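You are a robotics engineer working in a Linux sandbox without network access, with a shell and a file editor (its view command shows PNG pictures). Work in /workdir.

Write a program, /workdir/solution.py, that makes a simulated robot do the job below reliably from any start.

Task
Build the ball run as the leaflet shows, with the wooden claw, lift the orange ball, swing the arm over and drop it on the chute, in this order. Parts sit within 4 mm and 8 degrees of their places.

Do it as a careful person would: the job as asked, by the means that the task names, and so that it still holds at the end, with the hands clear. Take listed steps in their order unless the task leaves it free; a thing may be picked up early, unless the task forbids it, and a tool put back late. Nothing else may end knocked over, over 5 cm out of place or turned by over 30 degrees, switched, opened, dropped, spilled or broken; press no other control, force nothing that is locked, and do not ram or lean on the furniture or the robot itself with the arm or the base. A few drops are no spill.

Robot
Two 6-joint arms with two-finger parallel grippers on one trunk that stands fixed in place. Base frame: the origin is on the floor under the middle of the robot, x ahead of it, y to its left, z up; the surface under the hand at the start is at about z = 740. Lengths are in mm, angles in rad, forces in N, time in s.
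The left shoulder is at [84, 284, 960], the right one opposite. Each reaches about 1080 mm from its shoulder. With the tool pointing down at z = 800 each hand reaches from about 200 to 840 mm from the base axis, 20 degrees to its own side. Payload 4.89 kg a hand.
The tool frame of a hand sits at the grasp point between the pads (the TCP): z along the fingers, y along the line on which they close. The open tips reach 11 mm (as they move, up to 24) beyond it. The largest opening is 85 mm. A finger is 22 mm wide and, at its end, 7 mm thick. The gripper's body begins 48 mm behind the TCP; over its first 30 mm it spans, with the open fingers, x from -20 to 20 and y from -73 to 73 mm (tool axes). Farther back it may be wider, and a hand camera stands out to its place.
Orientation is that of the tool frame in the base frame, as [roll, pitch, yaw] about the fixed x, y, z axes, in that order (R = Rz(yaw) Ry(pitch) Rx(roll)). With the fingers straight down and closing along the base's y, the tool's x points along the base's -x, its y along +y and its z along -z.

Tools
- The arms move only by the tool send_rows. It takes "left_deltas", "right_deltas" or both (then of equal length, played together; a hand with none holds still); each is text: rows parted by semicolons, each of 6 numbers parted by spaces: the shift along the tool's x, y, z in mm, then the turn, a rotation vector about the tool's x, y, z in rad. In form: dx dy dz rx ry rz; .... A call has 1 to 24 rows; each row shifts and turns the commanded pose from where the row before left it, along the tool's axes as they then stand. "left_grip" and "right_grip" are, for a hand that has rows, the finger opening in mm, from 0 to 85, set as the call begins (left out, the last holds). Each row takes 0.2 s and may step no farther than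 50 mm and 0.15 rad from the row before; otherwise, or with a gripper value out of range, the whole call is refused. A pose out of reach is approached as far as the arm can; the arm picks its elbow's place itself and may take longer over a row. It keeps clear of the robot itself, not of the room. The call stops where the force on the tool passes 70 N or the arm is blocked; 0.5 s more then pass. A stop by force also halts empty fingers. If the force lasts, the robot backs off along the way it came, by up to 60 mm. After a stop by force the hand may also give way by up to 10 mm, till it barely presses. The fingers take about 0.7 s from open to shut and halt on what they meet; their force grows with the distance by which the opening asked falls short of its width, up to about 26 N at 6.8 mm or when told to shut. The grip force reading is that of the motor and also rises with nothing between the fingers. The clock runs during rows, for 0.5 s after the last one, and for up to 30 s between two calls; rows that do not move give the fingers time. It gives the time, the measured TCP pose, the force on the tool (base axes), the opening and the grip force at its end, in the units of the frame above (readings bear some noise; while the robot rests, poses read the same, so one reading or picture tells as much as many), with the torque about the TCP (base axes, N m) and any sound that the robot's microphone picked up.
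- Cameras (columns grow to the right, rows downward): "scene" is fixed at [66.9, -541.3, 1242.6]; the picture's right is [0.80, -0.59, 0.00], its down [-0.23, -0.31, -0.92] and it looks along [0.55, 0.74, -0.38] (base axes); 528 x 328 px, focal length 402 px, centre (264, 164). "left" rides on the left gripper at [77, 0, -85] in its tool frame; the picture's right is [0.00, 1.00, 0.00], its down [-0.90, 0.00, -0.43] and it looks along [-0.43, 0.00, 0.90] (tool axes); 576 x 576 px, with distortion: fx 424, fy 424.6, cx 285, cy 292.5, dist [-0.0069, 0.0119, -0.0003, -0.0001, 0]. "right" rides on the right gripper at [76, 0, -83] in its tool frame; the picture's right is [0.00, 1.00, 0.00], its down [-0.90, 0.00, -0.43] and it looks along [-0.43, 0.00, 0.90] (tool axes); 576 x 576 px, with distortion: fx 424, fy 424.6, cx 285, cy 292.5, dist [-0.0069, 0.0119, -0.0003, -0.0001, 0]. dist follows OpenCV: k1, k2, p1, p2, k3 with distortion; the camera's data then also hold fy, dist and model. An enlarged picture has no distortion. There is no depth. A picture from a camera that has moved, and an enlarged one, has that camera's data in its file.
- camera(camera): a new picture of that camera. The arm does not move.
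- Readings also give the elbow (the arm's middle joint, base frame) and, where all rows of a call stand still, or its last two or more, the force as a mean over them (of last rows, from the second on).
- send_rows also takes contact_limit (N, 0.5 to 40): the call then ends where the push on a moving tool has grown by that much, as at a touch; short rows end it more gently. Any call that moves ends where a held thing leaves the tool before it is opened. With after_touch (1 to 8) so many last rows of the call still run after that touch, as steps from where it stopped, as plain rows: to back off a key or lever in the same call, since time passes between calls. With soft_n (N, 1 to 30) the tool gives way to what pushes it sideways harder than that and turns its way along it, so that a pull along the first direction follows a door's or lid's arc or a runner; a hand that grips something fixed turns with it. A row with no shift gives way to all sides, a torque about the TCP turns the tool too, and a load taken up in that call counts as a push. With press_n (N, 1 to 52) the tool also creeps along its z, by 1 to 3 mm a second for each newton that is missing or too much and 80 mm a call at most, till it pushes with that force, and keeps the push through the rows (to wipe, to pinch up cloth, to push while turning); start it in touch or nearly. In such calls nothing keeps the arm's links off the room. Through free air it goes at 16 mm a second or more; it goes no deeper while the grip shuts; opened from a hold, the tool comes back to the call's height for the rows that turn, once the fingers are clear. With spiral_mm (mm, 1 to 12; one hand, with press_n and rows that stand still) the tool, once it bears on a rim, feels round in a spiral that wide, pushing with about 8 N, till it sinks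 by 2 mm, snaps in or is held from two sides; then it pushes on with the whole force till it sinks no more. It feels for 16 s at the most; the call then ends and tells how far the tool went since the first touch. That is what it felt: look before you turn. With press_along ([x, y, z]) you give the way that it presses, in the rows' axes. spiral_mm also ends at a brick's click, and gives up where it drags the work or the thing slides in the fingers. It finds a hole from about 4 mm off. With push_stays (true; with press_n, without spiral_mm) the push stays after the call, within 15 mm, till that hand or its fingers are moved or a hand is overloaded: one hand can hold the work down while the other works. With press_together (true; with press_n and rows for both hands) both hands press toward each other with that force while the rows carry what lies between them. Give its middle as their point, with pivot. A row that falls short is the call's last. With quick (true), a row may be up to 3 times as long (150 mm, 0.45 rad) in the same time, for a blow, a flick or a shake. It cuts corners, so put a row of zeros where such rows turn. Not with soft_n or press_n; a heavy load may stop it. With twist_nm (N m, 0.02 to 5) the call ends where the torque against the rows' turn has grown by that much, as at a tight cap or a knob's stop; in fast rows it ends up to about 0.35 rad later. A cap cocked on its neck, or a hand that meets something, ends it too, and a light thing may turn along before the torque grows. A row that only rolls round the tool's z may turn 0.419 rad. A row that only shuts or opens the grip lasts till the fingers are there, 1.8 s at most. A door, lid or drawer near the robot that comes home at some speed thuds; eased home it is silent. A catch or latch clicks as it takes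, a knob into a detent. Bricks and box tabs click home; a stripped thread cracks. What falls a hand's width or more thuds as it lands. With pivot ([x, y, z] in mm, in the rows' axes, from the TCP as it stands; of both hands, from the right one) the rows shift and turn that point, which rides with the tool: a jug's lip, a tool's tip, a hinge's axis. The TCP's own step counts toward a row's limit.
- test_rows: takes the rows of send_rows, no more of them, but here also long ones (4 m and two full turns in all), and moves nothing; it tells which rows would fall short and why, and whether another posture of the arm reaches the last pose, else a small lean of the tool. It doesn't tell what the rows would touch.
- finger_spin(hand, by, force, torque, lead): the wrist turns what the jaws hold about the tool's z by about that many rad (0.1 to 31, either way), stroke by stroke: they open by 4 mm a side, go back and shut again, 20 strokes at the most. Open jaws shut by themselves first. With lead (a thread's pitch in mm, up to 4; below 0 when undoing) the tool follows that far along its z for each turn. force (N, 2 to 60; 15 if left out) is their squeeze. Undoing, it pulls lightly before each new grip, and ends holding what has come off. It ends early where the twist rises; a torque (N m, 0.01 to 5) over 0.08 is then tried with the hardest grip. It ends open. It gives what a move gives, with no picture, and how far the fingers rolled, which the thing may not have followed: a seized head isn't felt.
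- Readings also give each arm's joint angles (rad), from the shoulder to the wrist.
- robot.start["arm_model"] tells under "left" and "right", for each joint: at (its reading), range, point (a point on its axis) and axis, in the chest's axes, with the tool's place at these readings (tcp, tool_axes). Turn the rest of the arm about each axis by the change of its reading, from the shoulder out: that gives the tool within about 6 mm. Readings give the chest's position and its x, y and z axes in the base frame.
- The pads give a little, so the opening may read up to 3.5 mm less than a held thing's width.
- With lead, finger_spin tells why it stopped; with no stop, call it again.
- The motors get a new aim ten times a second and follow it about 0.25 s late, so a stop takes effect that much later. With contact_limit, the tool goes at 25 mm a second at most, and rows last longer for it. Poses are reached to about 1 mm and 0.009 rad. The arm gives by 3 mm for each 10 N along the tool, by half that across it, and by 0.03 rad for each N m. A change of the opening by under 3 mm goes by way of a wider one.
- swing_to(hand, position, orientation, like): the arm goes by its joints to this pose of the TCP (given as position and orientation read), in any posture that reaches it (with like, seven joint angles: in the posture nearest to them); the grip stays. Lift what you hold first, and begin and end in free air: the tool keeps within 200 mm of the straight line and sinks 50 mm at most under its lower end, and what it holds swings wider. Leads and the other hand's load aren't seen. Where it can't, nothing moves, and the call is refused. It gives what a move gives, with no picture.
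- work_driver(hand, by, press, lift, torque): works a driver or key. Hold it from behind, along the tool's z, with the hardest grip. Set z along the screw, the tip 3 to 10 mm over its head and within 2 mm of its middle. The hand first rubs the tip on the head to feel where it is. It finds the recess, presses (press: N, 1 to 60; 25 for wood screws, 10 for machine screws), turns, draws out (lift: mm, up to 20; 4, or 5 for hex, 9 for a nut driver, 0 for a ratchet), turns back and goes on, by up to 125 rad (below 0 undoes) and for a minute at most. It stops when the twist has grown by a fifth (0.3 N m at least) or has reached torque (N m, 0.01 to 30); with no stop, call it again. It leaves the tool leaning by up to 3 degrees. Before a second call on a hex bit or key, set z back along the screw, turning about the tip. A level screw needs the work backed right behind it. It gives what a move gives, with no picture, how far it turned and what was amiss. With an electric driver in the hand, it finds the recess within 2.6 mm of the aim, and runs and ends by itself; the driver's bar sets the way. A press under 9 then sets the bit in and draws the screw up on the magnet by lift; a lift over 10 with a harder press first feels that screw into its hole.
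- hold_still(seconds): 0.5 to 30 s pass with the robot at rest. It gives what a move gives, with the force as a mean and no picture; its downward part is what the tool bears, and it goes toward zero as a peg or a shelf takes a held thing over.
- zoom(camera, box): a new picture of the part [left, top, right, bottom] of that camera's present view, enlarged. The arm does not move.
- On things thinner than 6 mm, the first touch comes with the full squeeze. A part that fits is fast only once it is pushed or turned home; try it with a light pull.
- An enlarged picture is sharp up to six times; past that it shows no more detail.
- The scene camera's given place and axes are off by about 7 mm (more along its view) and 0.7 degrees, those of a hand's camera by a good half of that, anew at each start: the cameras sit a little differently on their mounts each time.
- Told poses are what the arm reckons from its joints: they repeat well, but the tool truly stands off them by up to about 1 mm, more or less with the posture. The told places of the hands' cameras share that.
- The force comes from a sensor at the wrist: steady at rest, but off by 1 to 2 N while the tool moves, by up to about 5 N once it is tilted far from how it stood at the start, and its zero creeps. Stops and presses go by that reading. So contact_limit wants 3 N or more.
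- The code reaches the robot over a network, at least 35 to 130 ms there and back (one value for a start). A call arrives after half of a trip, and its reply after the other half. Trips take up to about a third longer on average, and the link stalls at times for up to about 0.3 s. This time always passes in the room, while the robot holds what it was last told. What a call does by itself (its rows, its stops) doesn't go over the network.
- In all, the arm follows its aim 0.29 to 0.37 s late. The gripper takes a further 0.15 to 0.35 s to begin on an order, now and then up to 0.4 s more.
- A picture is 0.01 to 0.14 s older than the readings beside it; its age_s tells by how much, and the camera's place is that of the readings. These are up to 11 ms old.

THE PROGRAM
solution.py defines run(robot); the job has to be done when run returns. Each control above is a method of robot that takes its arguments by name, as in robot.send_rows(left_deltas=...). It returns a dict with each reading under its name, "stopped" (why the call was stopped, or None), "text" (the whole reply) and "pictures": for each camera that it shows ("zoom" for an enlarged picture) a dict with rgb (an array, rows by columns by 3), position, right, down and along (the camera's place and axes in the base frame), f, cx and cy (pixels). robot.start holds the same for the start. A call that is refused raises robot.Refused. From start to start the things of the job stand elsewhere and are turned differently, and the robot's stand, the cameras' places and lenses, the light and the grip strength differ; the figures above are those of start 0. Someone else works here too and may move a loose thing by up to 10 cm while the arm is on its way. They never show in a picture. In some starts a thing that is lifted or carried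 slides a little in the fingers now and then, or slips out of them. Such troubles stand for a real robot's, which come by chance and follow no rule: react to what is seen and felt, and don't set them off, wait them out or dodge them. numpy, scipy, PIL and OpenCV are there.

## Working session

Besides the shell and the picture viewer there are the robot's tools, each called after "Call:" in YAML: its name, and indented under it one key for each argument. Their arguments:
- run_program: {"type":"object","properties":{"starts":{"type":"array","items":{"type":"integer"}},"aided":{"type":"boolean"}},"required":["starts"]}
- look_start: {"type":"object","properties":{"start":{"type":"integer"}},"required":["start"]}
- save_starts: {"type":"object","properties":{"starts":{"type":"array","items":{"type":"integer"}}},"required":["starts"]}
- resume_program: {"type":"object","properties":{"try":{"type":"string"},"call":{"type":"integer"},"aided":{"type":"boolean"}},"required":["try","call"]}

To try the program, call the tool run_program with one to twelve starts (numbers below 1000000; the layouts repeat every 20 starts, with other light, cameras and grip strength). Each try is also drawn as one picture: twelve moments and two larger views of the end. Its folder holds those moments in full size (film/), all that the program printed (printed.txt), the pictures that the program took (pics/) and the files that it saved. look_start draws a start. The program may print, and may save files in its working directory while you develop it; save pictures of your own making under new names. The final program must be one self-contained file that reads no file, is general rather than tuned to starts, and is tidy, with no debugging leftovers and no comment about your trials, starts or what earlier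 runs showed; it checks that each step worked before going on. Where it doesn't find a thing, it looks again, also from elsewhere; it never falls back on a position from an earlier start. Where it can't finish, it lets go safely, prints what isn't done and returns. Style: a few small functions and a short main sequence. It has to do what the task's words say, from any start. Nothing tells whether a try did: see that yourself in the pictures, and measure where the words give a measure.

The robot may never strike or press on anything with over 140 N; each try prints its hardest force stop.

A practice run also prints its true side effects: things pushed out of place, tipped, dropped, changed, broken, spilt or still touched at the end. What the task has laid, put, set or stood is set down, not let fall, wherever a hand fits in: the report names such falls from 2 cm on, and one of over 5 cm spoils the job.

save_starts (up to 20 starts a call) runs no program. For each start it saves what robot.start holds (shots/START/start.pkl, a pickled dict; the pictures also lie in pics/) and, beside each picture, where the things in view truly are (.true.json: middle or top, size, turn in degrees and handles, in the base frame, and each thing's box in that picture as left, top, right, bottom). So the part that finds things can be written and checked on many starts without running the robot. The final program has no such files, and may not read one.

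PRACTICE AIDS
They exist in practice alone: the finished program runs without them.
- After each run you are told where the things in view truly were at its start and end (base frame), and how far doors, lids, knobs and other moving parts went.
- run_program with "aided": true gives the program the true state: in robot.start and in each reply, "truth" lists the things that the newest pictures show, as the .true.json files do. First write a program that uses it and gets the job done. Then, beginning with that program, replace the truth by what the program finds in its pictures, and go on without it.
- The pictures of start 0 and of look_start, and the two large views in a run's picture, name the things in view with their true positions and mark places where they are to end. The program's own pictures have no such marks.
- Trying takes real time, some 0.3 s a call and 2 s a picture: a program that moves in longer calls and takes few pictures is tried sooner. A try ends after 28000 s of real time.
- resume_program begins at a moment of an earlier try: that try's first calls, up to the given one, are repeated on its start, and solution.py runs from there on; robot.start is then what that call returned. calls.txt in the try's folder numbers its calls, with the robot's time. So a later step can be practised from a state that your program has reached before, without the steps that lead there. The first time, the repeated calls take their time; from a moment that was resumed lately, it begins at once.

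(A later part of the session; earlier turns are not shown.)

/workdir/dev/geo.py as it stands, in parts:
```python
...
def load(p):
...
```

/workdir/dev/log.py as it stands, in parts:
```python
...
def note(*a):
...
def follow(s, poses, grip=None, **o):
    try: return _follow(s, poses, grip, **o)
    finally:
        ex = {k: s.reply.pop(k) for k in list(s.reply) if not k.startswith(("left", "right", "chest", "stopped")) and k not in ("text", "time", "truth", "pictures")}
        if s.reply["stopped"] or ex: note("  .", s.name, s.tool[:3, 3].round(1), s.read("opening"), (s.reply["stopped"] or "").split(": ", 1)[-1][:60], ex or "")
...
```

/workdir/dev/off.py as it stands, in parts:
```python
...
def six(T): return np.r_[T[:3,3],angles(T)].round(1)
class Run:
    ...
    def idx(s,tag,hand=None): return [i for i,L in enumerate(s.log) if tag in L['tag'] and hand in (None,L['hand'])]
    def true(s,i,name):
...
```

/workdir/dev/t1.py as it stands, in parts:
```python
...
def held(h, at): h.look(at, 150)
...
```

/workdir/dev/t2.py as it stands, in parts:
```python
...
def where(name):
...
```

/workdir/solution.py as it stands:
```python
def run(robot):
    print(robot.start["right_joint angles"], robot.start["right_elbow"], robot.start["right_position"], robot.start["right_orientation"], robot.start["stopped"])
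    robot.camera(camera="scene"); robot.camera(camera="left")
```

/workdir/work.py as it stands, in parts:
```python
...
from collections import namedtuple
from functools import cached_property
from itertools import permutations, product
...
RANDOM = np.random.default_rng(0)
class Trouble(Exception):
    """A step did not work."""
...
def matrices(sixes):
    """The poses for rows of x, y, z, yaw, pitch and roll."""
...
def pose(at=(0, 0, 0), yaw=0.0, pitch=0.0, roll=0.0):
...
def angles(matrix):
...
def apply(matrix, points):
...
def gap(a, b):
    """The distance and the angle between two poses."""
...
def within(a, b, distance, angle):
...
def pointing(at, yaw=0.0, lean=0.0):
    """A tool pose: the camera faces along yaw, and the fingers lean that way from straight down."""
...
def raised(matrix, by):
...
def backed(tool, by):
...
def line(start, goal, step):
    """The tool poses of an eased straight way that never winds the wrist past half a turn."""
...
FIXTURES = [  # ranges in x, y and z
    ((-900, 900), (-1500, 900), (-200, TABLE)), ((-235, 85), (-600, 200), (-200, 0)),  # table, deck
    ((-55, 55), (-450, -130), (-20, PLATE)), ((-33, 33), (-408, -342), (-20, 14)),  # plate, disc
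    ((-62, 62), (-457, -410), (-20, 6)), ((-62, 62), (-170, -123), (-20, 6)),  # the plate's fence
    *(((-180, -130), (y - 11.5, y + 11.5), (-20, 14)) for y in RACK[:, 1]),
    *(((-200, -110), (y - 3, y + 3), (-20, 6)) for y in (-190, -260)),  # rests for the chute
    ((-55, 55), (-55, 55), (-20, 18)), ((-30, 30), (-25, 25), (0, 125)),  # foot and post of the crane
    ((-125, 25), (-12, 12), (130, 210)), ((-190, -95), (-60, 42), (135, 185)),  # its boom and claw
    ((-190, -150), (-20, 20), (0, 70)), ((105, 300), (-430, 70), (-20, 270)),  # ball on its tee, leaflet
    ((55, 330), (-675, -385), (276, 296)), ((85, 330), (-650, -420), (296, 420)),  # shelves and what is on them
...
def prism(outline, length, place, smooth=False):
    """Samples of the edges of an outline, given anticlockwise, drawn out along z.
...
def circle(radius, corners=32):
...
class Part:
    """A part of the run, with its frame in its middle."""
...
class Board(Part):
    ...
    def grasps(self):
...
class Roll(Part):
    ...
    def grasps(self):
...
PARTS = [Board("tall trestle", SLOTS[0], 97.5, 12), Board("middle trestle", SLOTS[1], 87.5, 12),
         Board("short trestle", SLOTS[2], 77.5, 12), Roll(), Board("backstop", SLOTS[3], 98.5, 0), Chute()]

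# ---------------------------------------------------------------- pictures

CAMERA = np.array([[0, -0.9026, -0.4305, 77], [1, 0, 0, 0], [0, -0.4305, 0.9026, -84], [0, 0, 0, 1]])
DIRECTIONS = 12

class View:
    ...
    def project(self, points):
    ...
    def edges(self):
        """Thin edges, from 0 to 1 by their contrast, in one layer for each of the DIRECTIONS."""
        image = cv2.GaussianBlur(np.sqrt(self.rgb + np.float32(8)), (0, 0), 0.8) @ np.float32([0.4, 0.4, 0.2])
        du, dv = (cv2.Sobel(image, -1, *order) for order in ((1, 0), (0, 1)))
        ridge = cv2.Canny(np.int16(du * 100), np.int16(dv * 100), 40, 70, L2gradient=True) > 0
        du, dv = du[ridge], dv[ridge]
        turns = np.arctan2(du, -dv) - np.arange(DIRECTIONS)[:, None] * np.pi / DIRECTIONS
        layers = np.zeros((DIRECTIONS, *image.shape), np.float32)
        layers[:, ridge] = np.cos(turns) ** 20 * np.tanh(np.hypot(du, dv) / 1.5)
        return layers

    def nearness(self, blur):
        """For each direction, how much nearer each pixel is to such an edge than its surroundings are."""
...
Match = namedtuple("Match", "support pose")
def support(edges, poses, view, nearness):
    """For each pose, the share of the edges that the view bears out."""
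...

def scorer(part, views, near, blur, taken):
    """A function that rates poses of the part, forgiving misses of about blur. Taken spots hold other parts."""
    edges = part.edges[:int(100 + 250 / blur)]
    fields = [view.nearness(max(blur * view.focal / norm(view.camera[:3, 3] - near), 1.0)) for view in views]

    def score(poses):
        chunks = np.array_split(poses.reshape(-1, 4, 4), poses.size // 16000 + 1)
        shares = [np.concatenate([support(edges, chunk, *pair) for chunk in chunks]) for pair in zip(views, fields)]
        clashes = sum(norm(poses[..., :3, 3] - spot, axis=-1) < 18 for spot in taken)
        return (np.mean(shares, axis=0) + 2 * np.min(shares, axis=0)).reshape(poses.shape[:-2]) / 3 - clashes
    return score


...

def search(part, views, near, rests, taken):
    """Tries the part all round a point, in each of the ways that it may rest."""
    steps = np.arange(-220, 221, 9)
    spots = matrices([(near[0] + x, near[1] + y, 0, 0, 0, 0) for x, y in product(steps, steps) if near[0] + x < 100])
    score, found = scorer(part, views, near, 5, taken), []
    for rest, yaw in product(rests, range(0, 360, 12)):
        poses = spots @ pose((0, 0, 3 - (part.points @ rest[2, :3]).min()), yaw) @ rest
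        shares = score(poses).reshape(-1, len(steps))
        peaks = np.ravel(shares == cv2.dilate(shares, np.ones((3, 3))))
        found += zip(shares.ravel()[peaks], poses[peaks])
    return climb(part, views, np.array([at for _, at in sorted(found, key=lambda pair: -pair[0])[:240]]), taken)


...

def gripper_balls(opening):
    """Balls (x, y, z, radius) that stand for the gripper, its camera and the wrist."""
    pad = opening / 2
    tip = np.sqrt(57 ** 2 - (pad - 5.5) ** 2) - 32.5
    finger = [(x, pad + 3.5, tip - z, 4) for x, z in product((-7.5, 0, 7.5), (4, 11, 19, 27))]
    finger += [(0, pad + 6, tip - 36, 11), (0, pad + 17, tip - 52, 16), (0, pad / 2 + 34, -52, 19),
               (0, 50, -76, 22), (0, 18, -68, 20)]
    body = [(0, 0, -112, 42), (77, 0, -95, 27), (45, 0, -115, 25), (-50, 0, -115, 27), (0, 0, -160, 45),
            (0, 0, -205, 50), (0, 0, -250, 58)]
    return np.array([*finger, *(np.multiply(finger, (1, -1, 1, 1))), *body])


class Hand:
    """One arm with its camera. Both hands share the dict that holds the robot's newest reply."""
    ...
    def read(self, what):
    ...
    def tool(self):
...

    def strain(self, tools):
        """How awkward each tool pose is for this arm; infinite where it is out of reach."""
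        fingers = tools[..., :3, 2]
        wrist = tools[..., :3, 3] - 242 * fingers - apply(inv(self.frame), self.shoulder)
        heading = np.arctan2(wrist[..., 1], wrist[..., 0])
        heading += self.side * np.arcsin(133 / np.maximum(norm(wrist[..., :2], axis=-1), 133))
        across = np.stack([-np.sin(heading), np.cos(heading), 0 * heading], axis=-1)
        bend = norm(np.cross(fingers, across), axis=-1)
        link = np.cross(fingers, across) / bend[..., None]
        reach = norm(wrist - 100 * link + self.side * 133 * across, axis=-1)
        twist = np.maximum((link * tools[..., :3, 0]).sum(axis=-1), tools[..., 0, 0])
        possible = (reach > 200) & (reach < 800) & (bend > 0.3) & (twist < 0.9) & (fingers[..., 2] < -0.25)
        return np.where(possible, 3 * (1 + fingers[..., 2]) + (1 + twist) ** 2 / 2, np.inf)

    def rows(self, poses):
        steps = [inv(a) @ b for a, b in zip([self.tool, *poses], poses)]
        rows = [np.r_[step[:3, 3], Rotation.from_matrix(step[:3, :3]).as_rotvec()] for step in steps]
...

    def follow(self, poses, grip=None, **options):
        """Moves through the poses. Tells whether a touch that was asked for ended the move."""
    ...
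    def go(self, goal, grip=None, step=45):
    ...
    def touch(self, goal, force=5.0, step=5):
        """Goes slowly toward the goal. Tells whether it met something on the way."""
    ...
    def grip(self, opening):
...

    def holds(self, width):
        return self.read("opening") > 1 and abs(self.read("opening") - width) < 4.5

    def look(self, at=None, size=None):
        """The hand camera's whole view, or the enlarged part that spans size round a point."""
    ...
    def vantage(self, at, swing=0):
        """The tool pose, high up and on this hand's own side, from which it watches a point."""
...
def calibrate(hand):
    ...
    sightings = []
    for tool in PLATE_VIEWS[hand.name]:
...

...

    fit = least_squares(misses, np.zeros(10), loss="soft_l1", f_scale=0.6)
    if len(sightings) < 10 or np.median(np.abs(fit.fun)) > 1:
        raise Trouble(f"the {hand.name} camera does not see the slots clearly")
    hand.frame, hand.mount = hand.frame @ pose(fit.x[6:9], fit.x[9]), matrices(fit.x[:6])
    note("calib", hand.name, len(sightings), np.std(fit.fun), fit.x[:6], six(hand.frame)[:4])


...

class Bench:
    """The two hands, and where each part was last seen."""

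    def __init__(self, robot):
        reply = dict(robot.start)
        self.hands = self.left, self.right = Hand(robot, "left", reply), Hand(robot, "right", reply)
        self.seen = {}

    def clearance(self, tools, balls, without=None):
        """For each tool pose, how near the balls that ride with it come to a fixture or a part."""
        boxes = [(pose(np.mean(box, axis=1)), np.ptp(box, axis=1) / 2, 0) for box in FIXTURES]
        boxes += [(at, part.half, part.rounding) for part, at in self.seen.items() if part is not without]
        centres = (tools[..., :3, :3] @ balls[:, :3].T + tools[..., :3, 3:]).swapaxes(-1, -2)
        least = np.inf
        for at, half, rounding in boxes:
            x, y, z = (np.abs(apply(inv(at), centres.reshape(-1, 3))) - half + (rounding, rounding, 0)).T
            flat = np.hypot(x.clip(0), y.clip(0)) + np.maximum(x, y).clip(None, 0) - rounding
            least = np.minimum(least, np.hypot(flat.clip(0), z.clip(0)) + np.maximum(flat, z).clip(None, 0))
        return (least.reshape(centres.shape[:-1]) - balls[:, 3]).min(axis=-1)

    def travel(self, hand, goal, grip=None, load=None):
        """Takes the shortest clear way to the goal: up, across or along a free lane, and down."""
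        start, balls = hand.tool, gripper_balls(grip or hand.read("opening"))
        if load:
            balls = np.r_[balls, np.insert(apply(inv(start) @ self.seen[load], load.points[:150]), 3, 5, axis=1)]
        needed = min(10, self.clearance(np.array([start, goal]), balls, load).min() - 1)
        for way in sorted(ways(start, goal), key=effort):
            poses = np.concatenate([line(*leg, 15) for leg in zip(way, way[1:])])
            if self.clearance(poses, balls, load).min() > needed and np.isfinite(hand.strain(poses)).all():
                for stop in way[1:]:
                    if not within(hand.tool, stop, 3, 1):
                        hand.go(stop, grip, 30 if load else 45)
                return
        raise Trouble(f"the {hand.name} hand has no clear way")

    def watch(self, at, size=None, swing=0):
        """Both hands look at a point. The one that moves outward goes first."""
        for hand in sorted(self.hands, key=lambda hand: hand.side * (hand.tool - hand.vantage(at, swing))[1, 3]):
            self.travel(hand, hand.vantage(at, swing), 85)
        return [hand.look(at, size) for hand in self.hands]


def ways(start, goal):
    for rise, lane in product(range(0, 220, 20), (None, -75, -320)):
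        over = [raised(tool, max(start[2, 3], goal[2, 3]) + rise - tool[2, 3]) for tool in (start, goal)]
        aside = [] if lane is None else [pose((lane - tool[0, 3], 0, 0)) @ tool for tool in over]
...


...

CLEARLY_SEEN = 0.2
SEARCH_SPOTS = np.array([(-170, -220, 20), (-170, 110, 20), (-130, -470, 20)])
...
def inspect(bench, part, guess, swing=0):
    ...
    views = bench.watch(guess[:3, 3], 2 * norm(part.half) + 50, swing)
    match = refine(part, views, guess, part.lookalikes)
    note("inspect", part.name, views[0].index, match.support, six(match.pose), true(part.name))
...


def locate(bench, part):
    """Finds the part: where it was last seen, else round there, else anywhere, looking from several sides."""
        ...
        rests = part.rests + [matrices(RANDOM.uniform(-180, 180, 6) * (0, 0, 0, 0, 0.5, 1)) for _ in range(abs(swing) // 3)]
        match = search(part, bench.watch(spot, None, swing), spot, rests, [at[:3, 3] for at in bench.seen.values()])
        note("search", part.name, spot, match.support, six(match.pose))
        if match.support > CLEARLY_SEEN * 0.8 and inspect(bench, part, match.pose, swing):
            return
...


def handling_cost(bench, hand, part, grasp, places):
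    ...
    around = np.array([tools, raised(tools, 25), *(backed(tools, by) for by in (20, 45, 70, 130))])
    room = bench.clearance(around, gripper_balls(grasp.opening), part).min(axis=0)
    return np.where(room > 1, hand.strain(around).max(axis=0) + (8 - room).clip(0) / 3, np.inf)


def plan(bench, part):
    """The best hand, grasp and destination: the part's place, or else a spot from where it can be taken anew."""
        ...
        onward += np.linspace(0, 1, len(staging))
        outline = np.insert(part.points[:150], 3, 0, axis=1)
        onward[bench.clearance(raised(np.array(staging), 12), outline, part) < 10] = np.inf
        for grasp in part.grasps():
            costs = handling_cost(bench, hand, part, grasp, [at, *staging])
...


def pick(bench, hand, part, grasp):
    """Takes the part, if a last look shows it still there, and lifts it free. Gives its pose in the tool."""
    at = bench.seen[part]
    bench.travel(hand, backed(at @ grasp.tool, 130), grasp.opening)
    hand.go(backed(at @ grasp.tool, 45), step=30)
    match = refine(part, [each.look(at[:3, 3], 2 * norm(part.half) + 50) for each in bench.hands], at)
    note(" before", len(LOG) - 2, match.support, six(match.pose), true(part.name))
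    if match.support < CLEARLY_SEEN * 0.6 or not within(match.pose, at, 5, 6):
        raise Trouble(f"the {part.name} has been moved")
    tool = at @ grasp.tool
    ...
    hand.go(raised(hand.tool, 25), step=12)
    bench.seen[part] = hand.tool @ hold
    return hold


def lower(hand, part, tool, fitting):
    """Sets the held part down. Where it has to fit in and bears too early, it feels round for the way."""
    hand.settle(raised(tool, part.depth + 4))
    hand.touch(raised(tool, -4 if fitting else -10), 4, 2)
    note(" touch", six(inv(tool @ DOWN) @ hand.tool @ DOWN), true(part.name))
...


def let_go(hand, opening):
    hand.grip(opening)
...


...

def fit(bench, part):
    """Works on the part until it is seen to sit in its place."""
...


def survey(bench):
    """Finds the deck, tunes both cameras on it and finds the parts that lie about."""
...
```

View /tmp/a.png

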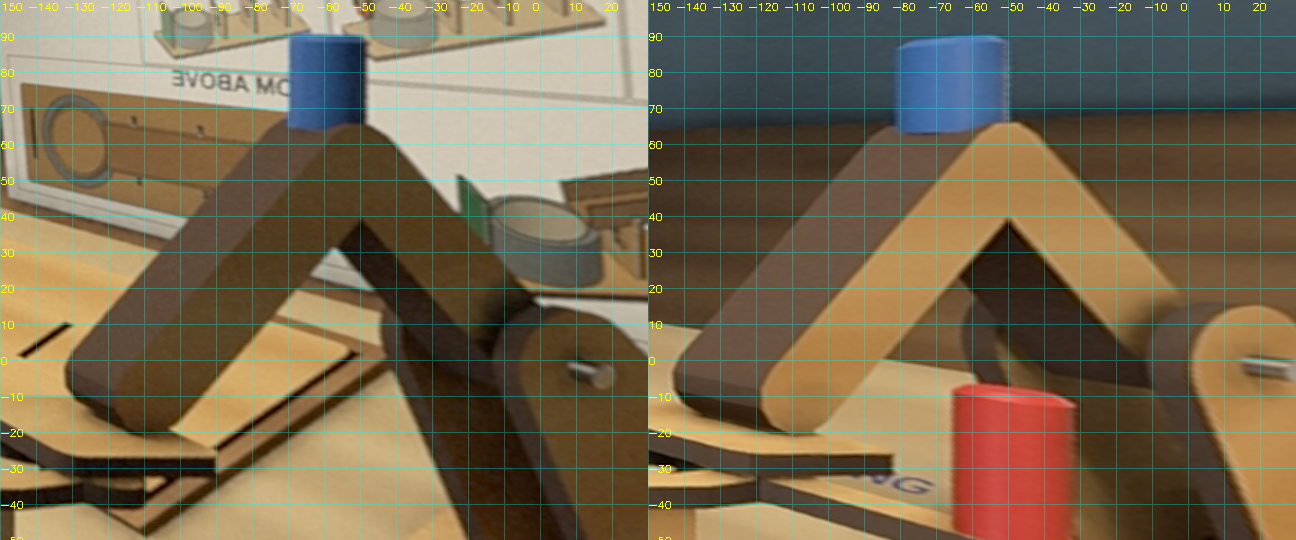

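```bash
cd /workdir && cat > dev/ed.py <<'EOF'
class E:
    def __init__(s,f='/workdir/work.py'): s.f=f; s.s=open(f).read()
    def r(s,a,b):
        assert s.s.count(a)==1,(s.s.count(a),a); s.s=s.s.replace(a,b)
    def between(s,a,z,b):
        assert s.s.count(a)==1,(s.s.count(a),a); i=s.s.index(a); j=s.s.index(z,i+len(a)) if z else len(s.s); s.s=s.s[:i]+b+s.s[j:]
    def save(s): open(s.f,'w').write(s.s)
EOF
python - <<'EOF'
import sys; sys.path.insert(0,'dev')
from ed import E
e=E()
e.r("(0, 0), 0.8) @ np.float32","(0, 0), 1.0) @ np.float32"); e.r("40, 70, L2","30, 52, L2"); e.r("np.hypot(du, dv) / 1.5","np.hypot(du, dv) / 0.7")
e.r("    ((-125, 25), (-12, 12), (130, 210)), ((-190, -95), (-60, 42), (135, 185)),  # its boom and claw\n","")
e.r('''

# ---------------------------------------------------------------- pictures
''','''
BOOM_OUTLINE = [(-8, -7.4), (8, 7.4), (-44, 64.7), (-56, 64.7), (-118.5, -4), (-117, -16.5), (-103, -20), (-50, 38.6)]
BOOM = Part("boom", None, [prism(BOOM_OUTLINE, 18, pose(roll=90)), prism(circle(8, 16), 25, pose((-50, 0, 78.5)), True)])
LEVER = Part("red handle", None, [prism(circle(6.5, 16), 33, pose((0, -39, -11.5)), True)])
BOOM_BOXES = [((-120, 10), (-9, 9), (-20, 40)), ((-80, -20), (-9, 9), (40, 92)),
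              ((-186, -100), (-45, 45), (-62, -26)), ((-135, -107), (-59, -42), (-35, 5))]
BALL_IN_BOOM = (-170, 0, -50)


class Crane(namedtuple("Crane", "swing lift claw")):
    """The angles of the wooden arm, and how its two handles are held."""

    def boom(self):
        return pose((0, 0, 100), self.swing, self.lift)

    def lever(self):
        return self.boom() @ pose((-128, -13, 0), self.claw)

    def blue(self):
        return backed(self.boom() @ pointing((-50, 0, 81), -20, 45), 17)

    def red(self):
        return backed(self.lever() @ pointing((0, -39, -8), -56, 40), 14)


# ---------------------------------------------------------------- pictures
''')
e.between('def scorer(','def search(','''def scorer(part, views, near, blur, doubt=lambda spots: 0):
    """A function that rates poses of the part, forgiving misses of about blur. The worst view counts most."""
    edges = part.edges[:int(100 + 250 / blur)]
    fields = [view.nearness(max(blur * view.focal / norm(view.camera[:3, 3] - near), 1.0)) for view in views]

    def score(poses):
        chunks = np.array_split(poses.reshape(-1, 4, 4), poses.size // 16000 + 1)
        shares = [np.concatenate([support(edges, chunk, *pair) for chunk in chunks]) for pair in zip(views, fields)]
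        overall = (np.mean(shares, axis=0) + 2 * np.min(shares, axis=0)) / 3
        return overall.reshape(poses.shape[:-2]) - doubt(poses[..., :3, 3])
    return score


def climb(part, views, poses, doubt):
    """Lets each pose climb to where the views bear it out, ever more sharply, and gives the best."""
    for blur in (4, 2.5, 1.5, 0.9, 0.5):
        score = scorer(part, views, poses[0, :3, 3], blur, doubt)
        for spread in (1.5, 1.2, 1, 0.8, 0.6, 0.5):
            steps = RANDOM.normal(0, blur * spread, (len(poses), 48, 6)) * part.play
            best = np.argsort(-score(poses[:, None] @ matrices(steps)))[:, :5, None]
            poses = poses @ matrices(np.take_along_axis(steps, best, axis=1).mean(axis=1))
        poses = poses[np.argsort(-score(poses))[:len(poses) // 2 + 6]]
    return Match(float(score(poses[0])), poses[0])


def refine(part, views, guesses, doubt):
    scatter = matrices(RANDOM.normal(0, 1, (16, 6)) * np.r_[part.half / 8, 4, 4, 4] * np.minimum(part.play, 1))
    return climb(part, views, np.concatenate([guess @ scatter for guess in guesses]), doubt)


''')
e.r("def search(part, views, near, rests, taken):","def search(part, views, near, rests, doubt):"); e.r("near, 5, taken), []","near, 5, doubt), []"); e.r("[:240]]), taken)","[:240]]), doubt)")
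e.between('    def strain(self','    def rows(','''    def wrist(self, tools):
        """For each tool pose, the places of the wrist's three joints, from the hand to the forearm."""
        last = tools[..., :3, 3] - 242 * tools[..., :3, 2]
        x, y, _ = np.moveaxis(last - apply(inv(self.frame), self.shoulder), -1, 0)
        heading = np.arctan2(y, x) + self.side * np.arcsin(133 / np.maximum(np.hypot(x, y), 133))
        across = np.stack([-np.sin(heading), np.cos(heading), 0 * heading], axis=-1)
        link = np.cross(tools[..., :3, 2], across)
        middle = last - 100 * link / norm(link, axis=-1, keepdims=True)
        return last, middle, middle + self.side * 133 * across

    def strain(self, tools):
        """How awkward each tool pose is for this arm; infinite where it is out of reach."""
        last, middle, first = self.wrist(tools)
        reach = norm(first - apply(inv(self.frame), self.shoulder), axis=-1)
        straight = np.abs(((first - middle) / 133 * tools[..., :3, 2]).sum(axis=-1))
        twist = np.maximum(((last - middle) / 100 * tools[..., :3, 0]).sum(axis=-1), tools[..., 0, 0])
        possible = (reach > 200) & (reach < 805) & (straight < 0.93) & (twist < 0.9) & (tools[..., 2, 2] < -0.25)
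        return np.where(possible, 3 * (1 + tools[..., 2, 2]) + (1 + twist) ** 2 / 2, np.inf)

''')
e.r('''    fit = least_squares(misses, np.zeros(10), loss="soft_l1", f_scale=0.6)
''','''    rough = least_squares(misses, np.zeros(10), loss="soft_l1")
    fit = least_squares(misses, rough.x, loss="cauchy", f_scale=0.6)
''')
e.r("np.std(fit.fun)","np.median(np.abs(fit.fun))")
e.between('class Bench:','def ways(','''class Bench:
    """The two hands, and how the parts and the crane were last seen."""

    def __init__(self, robot):
        reply = dict(robot.start)
        self.hands = self.left, self.right = Hand(robot, "left", reply), Hand(robot, "right", reply)
        self.seen = {}
        self.crane = Crane(0, 35, 0)

    def distance(self, points, without=None):
        """How far each point is from the nearest fixture or part."""
        ranges = [(np.eye(4), box) for box in FIXTURES] + [(self.crane.boom(), box) for box in BOOM_BOXES]
        boxes = [(frame, np.mean(box, axis=1), np.ptp(box, axis=1) / 2, 0) for frame, box in ranges]
        boxes += [(at, 0, part.half, part.rounding) for part, at in self.seen.items() if part is not without]
        least = np.inf
        for frame, middle, half, rounding in boxes:
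            x, y, z = (np.abs(apply(inv(frame), points.reshape(-1, 3)) - middle) - half + (rounding, rounding, 0)).T
            flat = np.hypot(x.clip(0), y.clip(0)) + np.maximum(x, y).clip(None, 0) - rounding
            least = np.minimum(least, np.hypot(flat.clip(0), z.clip(0)) + np.maximum(flat, z).clip(None, 0))
        return least.reshape(points.shape[:-1])

    def clearance(self, hand, tools, balls, without=None):
        """For each tool pose, how much room the wrist and the balls that ride with the tool have."""
        riders = (tools[..., :3, :3] @ balls[:, :3].T + tools[..., :3, 3:]).swapaxes(-1, -2)
        centres = np.concatenate([riders, np.stack(hand.wrist(tools), axis=-2)], axis=-2)
        return (self.distance(centres, without) - np.r_[balls[:, 3], WRIST_RADII]).min(axis=-1)

    def travel(self, hand, goal, grip=None, load=None):
        """Takes the easiest clear way to the goal."""
        start, balls = hand.tool, gripper_balls(grip or hand.read("opening"))
        if load:
            balls = np.r_[balls, np.insert(apply(inv(start) @ self.seen[load], load.points[:150]), 3, 5, axis=1)]
        ends = np.array([start, goal])
        tight = self.clearance(hand, ends, balls, load) - 3
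        for way in sorted([ends, *ways(start, goal)], key=effort):
            poses = np.concatenate([line(*leg, 15) for leg in zip(way, way[1:])])
            needed = (tight + 0.15 * norm(poses[:, None, :3, 3] - ends[:, :3, 3], axis=-1)).min(axis=1)
            clear = self.clearance(hand, poses, balls, load) > np.minimum(needed, 8 if load else 25)
            if clear.all() and np.isfinite(hand.strain(poses[1:])).all():
                for stop in way[1:]:
                    if not within(hand.tool, stop, 3, 1):
                        hand.go(stop, grip, 30 if load else 45)
                return
        raise Trouble(f"the {hand.name} hand has no clear way")

    def face(self, hand, at, swing=0):
        if not within(hand.tool, hand.vantage(at, swing), 40, 8):
            self.travel(hand, hand.vantage(at, swing), 85)

    def watch(self, at, size=None, swing=0):
        """Both hands look at a point. The one that moves outward goes first."""
        for hand in sorted(self.hands, key=lambda hand: hand.side * (hand.tool - hand.vantage(at, swing))[1, 3]):
            self.face(hand, at, swing)
        return [hand.look(at, size) for hand in self.hands]

    def taken(self, spots):
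        """Tells which spots hold a part that has been seen."""
        return sum(norm(spots - at[:3, 3], axis=-1) < 18 for at in self.seen.values())


''')
e.r('''def ways(start, goal):
''','''def ways(start, goal):
    """Ways that go up, then across or along a lane, then down."""
''')
e.r(''', (0, 0, -160, 45),
            (0, 0, -205, 50), (0, 0, -250, 58)]''',''', (0, 0, -175, 48)]''')
e.r('''def gripper_balls(opening):
    """Balls (x, y, z, radius) that stand for the gripper, its camera and the wrist."""''','''WRIST_RADII = (62, 72, 82)


def gripper_balls(opening):
    """Balls (x, y, z, radius) that stand for the gripper and its camera."""''')
e.r("CLEARLY_SEEN = 0.2","CLEARLY_SEEN, PARTLY_SEEN = 0.26, 0.15")
e.r("match = refine(part, views, guess, part.lookalikes)","match = refine(part, views, guess @ part.lookalikes, bench.taken)")
e.r('''def locate(''','''def glance(bench, part):
    """Matches the part near where it should be, with the hands staying where they are."""
    at = bench.seen[part]
    views = [hand.look(at[:3, 3], 2 * norm(part.half) + 50) for hand in bench.hands]
    match = refine(part, views, [at], lambda spots: np.tanh(norm(spots - at[:3, 3], axis=-1) / 6) ** 2 / 25)
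    note(" glance", views[0].index, match.support, six(match.pose), "was", six(at), true(part.name))
    return match


def locate(''')
e.r("spot, rests, [at[:3, 3] for at in bench.seen.values()])","spot, rests, bench.taken)")
e.r("match.support > CLEARLY_SEEN * 0.8 and","match.support > PARTLY_SEEN and")
e.r("bench.clearance(around, gripper","bench.clearance(hand, around, gripper")
e.between("        outline = np.insert(part.points","        for grasp in part.grasps():","""        outlines = np.array([apply(raised(spot, 12), part.points[:150]) for spot in staging])
        onward[bench.distance(outlines, part).min(axis=1) < 10] = np.inf
""")
e.between("    match = refine(part, [each.look(at[:3, 3], 2 * norm(part.half) + 50) for each in bench.hands], at)\n    note(\" before\"","        raise Trouble(f\"the {part.name} has been moved","""    match = glance(bench, part)
    if match.support < PARTLY_SEEN or not within(match.pose, at, 5, 6):
""")
e.r("-4 if fitting else -10","-12")
e.between('def let_go(','def fit(','''def carry(bench, hand, other, part, goal):
    """Brings the held part over the goal, and looks how it hangs. Gives the tool pose that sets it down."""
    hold, width = inv(hand.tool) @ bench.seen[part], hand.read("opening")
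    try:
        bench.face(other, max(bench.seen[part][:3, 3], goal[:3, 3], key=lambda spot: other.side * spot[1]))
        bench.travel(hand, raised(goal @ inv(hold), part.depth + 18), load=part)
        bench.face(other, goal[:3, 3])
    finally:
        bench.seen[part] = hand.tool @ hold
    if not hand.holds(width):
        raise Trouble(f"the {part.name} slipped out")
    match = glance(bench, part)
    return goal @ inv(match.pose if match.support > PARTLY_SEEN else bench.seen[part]) @ hand.tool


def shift(bench, part):
    """Moves the part to its place or to a staging spot. After trouble, it puts back what it still holds."""
    hand, grasp, goal = plan(bench, part)
    other = bench.right if hand is bench.left else bench.left
    origin = bench.seen[part] @ grasp.tool
    bench.face(other, bench.seen[part][:3, 3])
    bench.travel(hand, backed(origin, 130), grasp.opening)
    try:
        pick(bench, hand, part, grasp)
        lower(hand, part, carry(bench, hand, other, part, goal), fitting=gap(goal, part.place)[0] < 1)
        bench.seen[part] = goal
    except Trouble:
        hand.touch(hand.tool)
        if hand.read("opening") > 1 and hand.holds(grasp.width):
            with suppress(Trouble):
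                bench.travel(hand, raised(origin, 25), load=part)
            hand.touch(raised(hand.tool, -150), 4)
        raise
    finally:
        hand.release(grasp.opening)


''')
e.r("    bench.travel(hand, backed(at @ grasp.tool, 130), grasp.opening)\n","")
e.r(" Gives its pose in the tool.","")
e.r("    bench.seen[part] = hand.tool @ hold\n    return hold\n","    bench.seen[part] = hand.tool @ hold\n")
e.r('''    def holds(self''','''    def release(self, opening):
        self.grip(opening)
        self.go(backed(self.tool, 80), step=25)

    def holds(self''')
e.r("from functools","from contextlib import suppress\nfrom functools")
e.s+='''

# ---------------------------------------------------------------- working the crane

def orange_area(views, at, radius):
    """How many square mm of the ball's colour the best view shows round a point."""
    areas = []
    for view in views:
        red, green, blue = cv2.GaussianBlur(np.float32(view.rgb), (0, 0), 1.5).transpose(2, 0, 1)
        rows, columns = np.nonzero((red > 70) & (green < 0.5 * red) & (green - blue > 0.15 * (red - blue)))
        scale = view.focal / norm(view.camera[:3, 3] - at)
        areas.append(np.sum(norm(np.c_[columns, rows] - view.project(at), axis=1) < radius * scale) / scale ** 2)
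    note(" orange", at, np.array(areas))
    return max(areas)


def read_crane(bench):
    """Measures the crane's angles. Gives the views."""
    middle = np.array([-60, -60, 130])
    bench.face(bench.right, middle - (0, 110, 0))
    bench.face(bench.left, middle)
    views = [hand.look(middle, 340) for hand in bench.hands]

    def best(part, frame, states, blur):
        shares = scorer(part, views, middle, blur)(np.array([frame(state) for state in states]))
        return states[shares.argmax()], shares.max()

    state, _ = best(BOOM, Crane.boom, [Crane(*pair, 0) for pair in product(range(0, 91, 2), range(0, 37, 2))], 2)
    offsets = product(np.arange(-2.5, 2.6, 0.25), repeat=2)
    state, share = best(BOOM, Crane.boom, [Crane(state.swing + a, state.lift + b, 0) for a, b in offsets], 0.6)
    bench.crane, _ = best(LEVER, Crane.lever, [state._replace(claw=claw) for claw in np.arange(-2, 25, 0.5)], 1)
    note("crane", views[0].index, bench.crane, share, _, true("turret", "boom", "wooden claw", "orange ball"))
    if share < PARTLY_SEEN:
        raise Trouble("the crane is not to be made out")
    return views


def move_handle(bench, goal):
    """Takes the red handle to work the claw, or else the blue one, and leads it along its arc."""
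    hand, start = bench.left, bench.crane
    handle, width = (Crane.red, 13) if goal.claw != start.claw else (Crane.blue, 16)
    hand.go(backed(handle(start), 90), 36)
    hand.go(backed(handle(start), 28), step=25)
    try:
        if not hand.touch(handle(start)):
            hand.grip(0)
        if hand.holds(width):
            steps = int(np.abs(np.subtract(goal, start)).max() / 3) + 3
            hand.follow([handle(Crane(*state)) for state in np.linspace(start, goal, steps)], contact_limit=15)
        note(" handle", hand.read("opening"), hand.read("contact_force"), hand.read("wrist_torque"), true("turret", "boom", "wooden claw", "orange ball"))
    finally:
        hand.release(36)


def set_crane(bench, joint, angle, tolerance, lag=0.0):
    """Works one joint of the crane until it is seen to stand at the angle. Gives the last views."""
    for _ in range(4):
        beyond = angle + lag * np.sign(angle - getattr(bench.crane, joint))
        with suppress(Trouble):
            move_handle(bench, bench.crane._replace(**{joint: beyond}))
        views = read_crane(bench)
        if abs(getattr(bench.crane, joint) - angle) <= tolerance:
            return views
    raise Trouble(f"the crane's {joint} would not go to {angle} degrees")


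def expect_ball(views, at, radius, where):
    if orange_area(views, at, radius) < 60:
        raise Trouble(f"the ball is not {where}")


def lift_ball(bench):
    expect_ball(read_crane(bench), apply(Crane(0, 0, 0).boom(), BALL_IN_BOOM), 14, "on its tee")
    set_crane(bench, "claw", 21, 3)
    set_crane(bench, "lift", 0, 1.3)
    set_crane(bench, "claw", 0, 3)
    views = set_crane(bench, "lift", 31.5, 1.5)
    expect_ball(views, apply(bench.crane.boom(), BALL_IN_BOOM), 18, "in the claw")


def swing_over(bench):
    views = set_crane(bench, "swing", 90, 1.5, lag=4.5)
    expect_ball(views, apply(bench.crane.boom(), BALL_IN_BOOM), 18, "in the claw")


def drop_ball(bench):
    set_crane(bench, "claw", 21, 4)
    cup = PARTS[3].place[:3, 3] + (0, 0, 10)
    expect_ball(bench.watch(cup, 160), cup, 40, "in the tape roll at the run's end")
'''
e.save()
EOF
cat > dev/t3.py <<'EOF'
def run(robot):
    try:
        bench = Bench(robot); survey(bench)
        for part in PARTS: fit(bench, part)
        lift_ball(bench); swing_over(bench); drop_ball(bench); note("DONE")
    except Trouble as e: note("GAVE UP", e); print(e)
    finally: save()
EOF
sed -i 's/and k not in ("text", "time", "truth", "pictures")}/and k not in ("text", "time", "truth", "pictures") and "so far" not in k}/' dev/log.py
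cat work.py dev/log.py dev/t3.py > solution.py
cat > /tmp/p7.py <<'EOF'
import sys,time; sys.path.insert(0,'/workdir/dev')
from off import *
W.note=lambda *a: print('   ',*a); W.six=six; W.true=lambda *a:''
for d in ['runs/010_start25','runs/010_start47','runs/010_start33','runs/010_start34']:
    r=Run(d); vs=[r.view(i) for i in r.idx('crane')]
    b=types.SimpleNamespace(face=lambda *a:0,right=0,left=0,hands=[types.SimpleNamespace(look=lambda *a,v=v:v) for v in vs])
    t=time.time(); read_crane(b); orange_area(vs,np.array([-170,0,50]),14); print(time.time()-t)
b=Bench(types.SimpleNamespace(start=pickle.load(open('/workdir/shots/0/start.pkl','rb'))))
for O in [(835,80,754),(885,130,754),(685,80,754),(685,280,754),(885,280,754)]:
    b.left.frame=pose(O)
    T=np.array([backed(f(Crane(*s)),k) for f,s in [(Crane.red,(0,34,0)),(Crane.blue,(0,34,0)),(Crane.blue,(0,0,0)),(Crane.red,(0,0,21)),(Crane.blue,(45,31,0)),(Crane.blue,(95,31,0)),(Crane.red,(90,31,0)),(Crane.red,(90,31,21))] for k in (0,90)])
    print(b.left.strain(T).round(1), (b.distance(np.stack(b.left.wrist(T),1))-WRIST_RADII).min(1).round())
EOF
python /tmp/p7.py; python /tmp/p3.py 1 | cut -c1-150
```

```text
    crane 17 Crane(swing=np.float64(-0.5), lift=np.float64(34.5), claw=np.float64(1.0)) 0.2817748681487753 0.28657855198814147 
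     orange [-170    0   50] [579.89 590.97]
0.4540224075317383
    crane 17 Crane(swing=np.float64(0.25), lift=np.float64(34.25), claw=np.float64(-2.0)) 0.26684189964409627 0.3345003053500924 
     orange [-170    0   50] [599.09 607.44]
0.35395216941833496
    crane 17 Crane(swing=np.float64(-0.5), lift=np.float64(34.5), claw=np.float64(1.0)) 0.2945758270920042 0.2838437146220337 
     orange [-170    0   50] [604.91 597.48]
0.3132493495941162
    crane 17 Crane(swing=np.float64(0.0), lift=np.float64(34.25), claw=np.float64(0.0)) 0.3037487463280278 0.34726611556975295 
     orange [-170    0   50] [547.93 206.24]
0.30149126052856445
[0.5 0.5 0.1 0.1 0.9 0.9 0.8 0.8 0.2 0.2 0.8 0.8 0.6 0.6 0.6 0.6] [ 94.  92.  67. 113.  96. 186.  69. 155. 131. 179. 109. 145.  55. 132.  68. 123.]
[0.5 0.5 0.1 0.1 0.9 0.9 0.8 0.8 0.2 0.2 0.7 0.7 0.6 0.6 0.5 0.5] [ 94.  92.  67. 113.  96. 186.  69. 155. 131. 179. 121. 155.  57. 131.  76. 135.]
[0.5 0.5 0.1 0.1 0.9 0.9 0.8 0.8 0.2 0.2 0.9 0.9 0.7 0.7 0.7 0.7] [ 94.  92.  67. 113.  96. 186.  69. 155. 131. 169.  97. 134.  54. 135.  57. 109.]
[0.6 0.6 0.1 0.1 0.9 0.9 0.8 0.8 0.2 0.2 0.6 0.6 0.6 0.6 0.4 0.5] [ 94.  92.  67. 113.  99. 189.  69. 155. 131. 179. 143. 175.  55. 131.  76. 154.]
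[0.6 0.6 0.1 0.1 0.9 0.9 0.8 0.8 0.2 0.2 0.5 0.6 0.5 0.5 0.4 0.4] [ 94.  92.  67. 113.  99. 188.  69. 155. 131. 179. 147. 180.  54. 132.  77. 163.]
1 [835.  80. 754.] [[0.5, 0.5, 0.7, 0.3, 0.3, 0.1], [0.4, 0.3, 0.5, 0.3, 0.5, 0.3], [0.5, 0.5, 0.6, 0.6, 0.6, 0.6], [0.6, 0.4, 0.7, 0.5, 1.0, 0.4]]
    plan 0.4421990636350262 right [-158.  -435.    82.5    0.   -22.     0. ] -> [  -3. -165.   83.    0.  -22.    0.]
    plan 0.8628811205992355 right [-158.  -490.    72.5    0.   -22.     0. ] -> [  -3. -235.   73.    0.  -22.    0.]
    plan 0.4421990636350262 right [-158.  -380.    62.5    0.   -22.     0. ] -> [  -3. -305.   63.    0.  -22.    0.]
    plan 0.043473743470493806 right [-258.9 -106.5   36.    15.     0.     0. ] -> [ -30.4 -405.4   51.   -45.     0.     0. ]
   time 1.1
    plan 0.4421990636350262 right [-158.  -545.    95.5    0.   -22.     0. ] -> [  -3. -436.   96.    0.  -22.    0.]
    plan 1.0643842622500626 right [-177.3 -229.8   41.5   87.     0.     0. ] -> [  23.5 -267.6  102.6  -90.     8.1    0. ]
```

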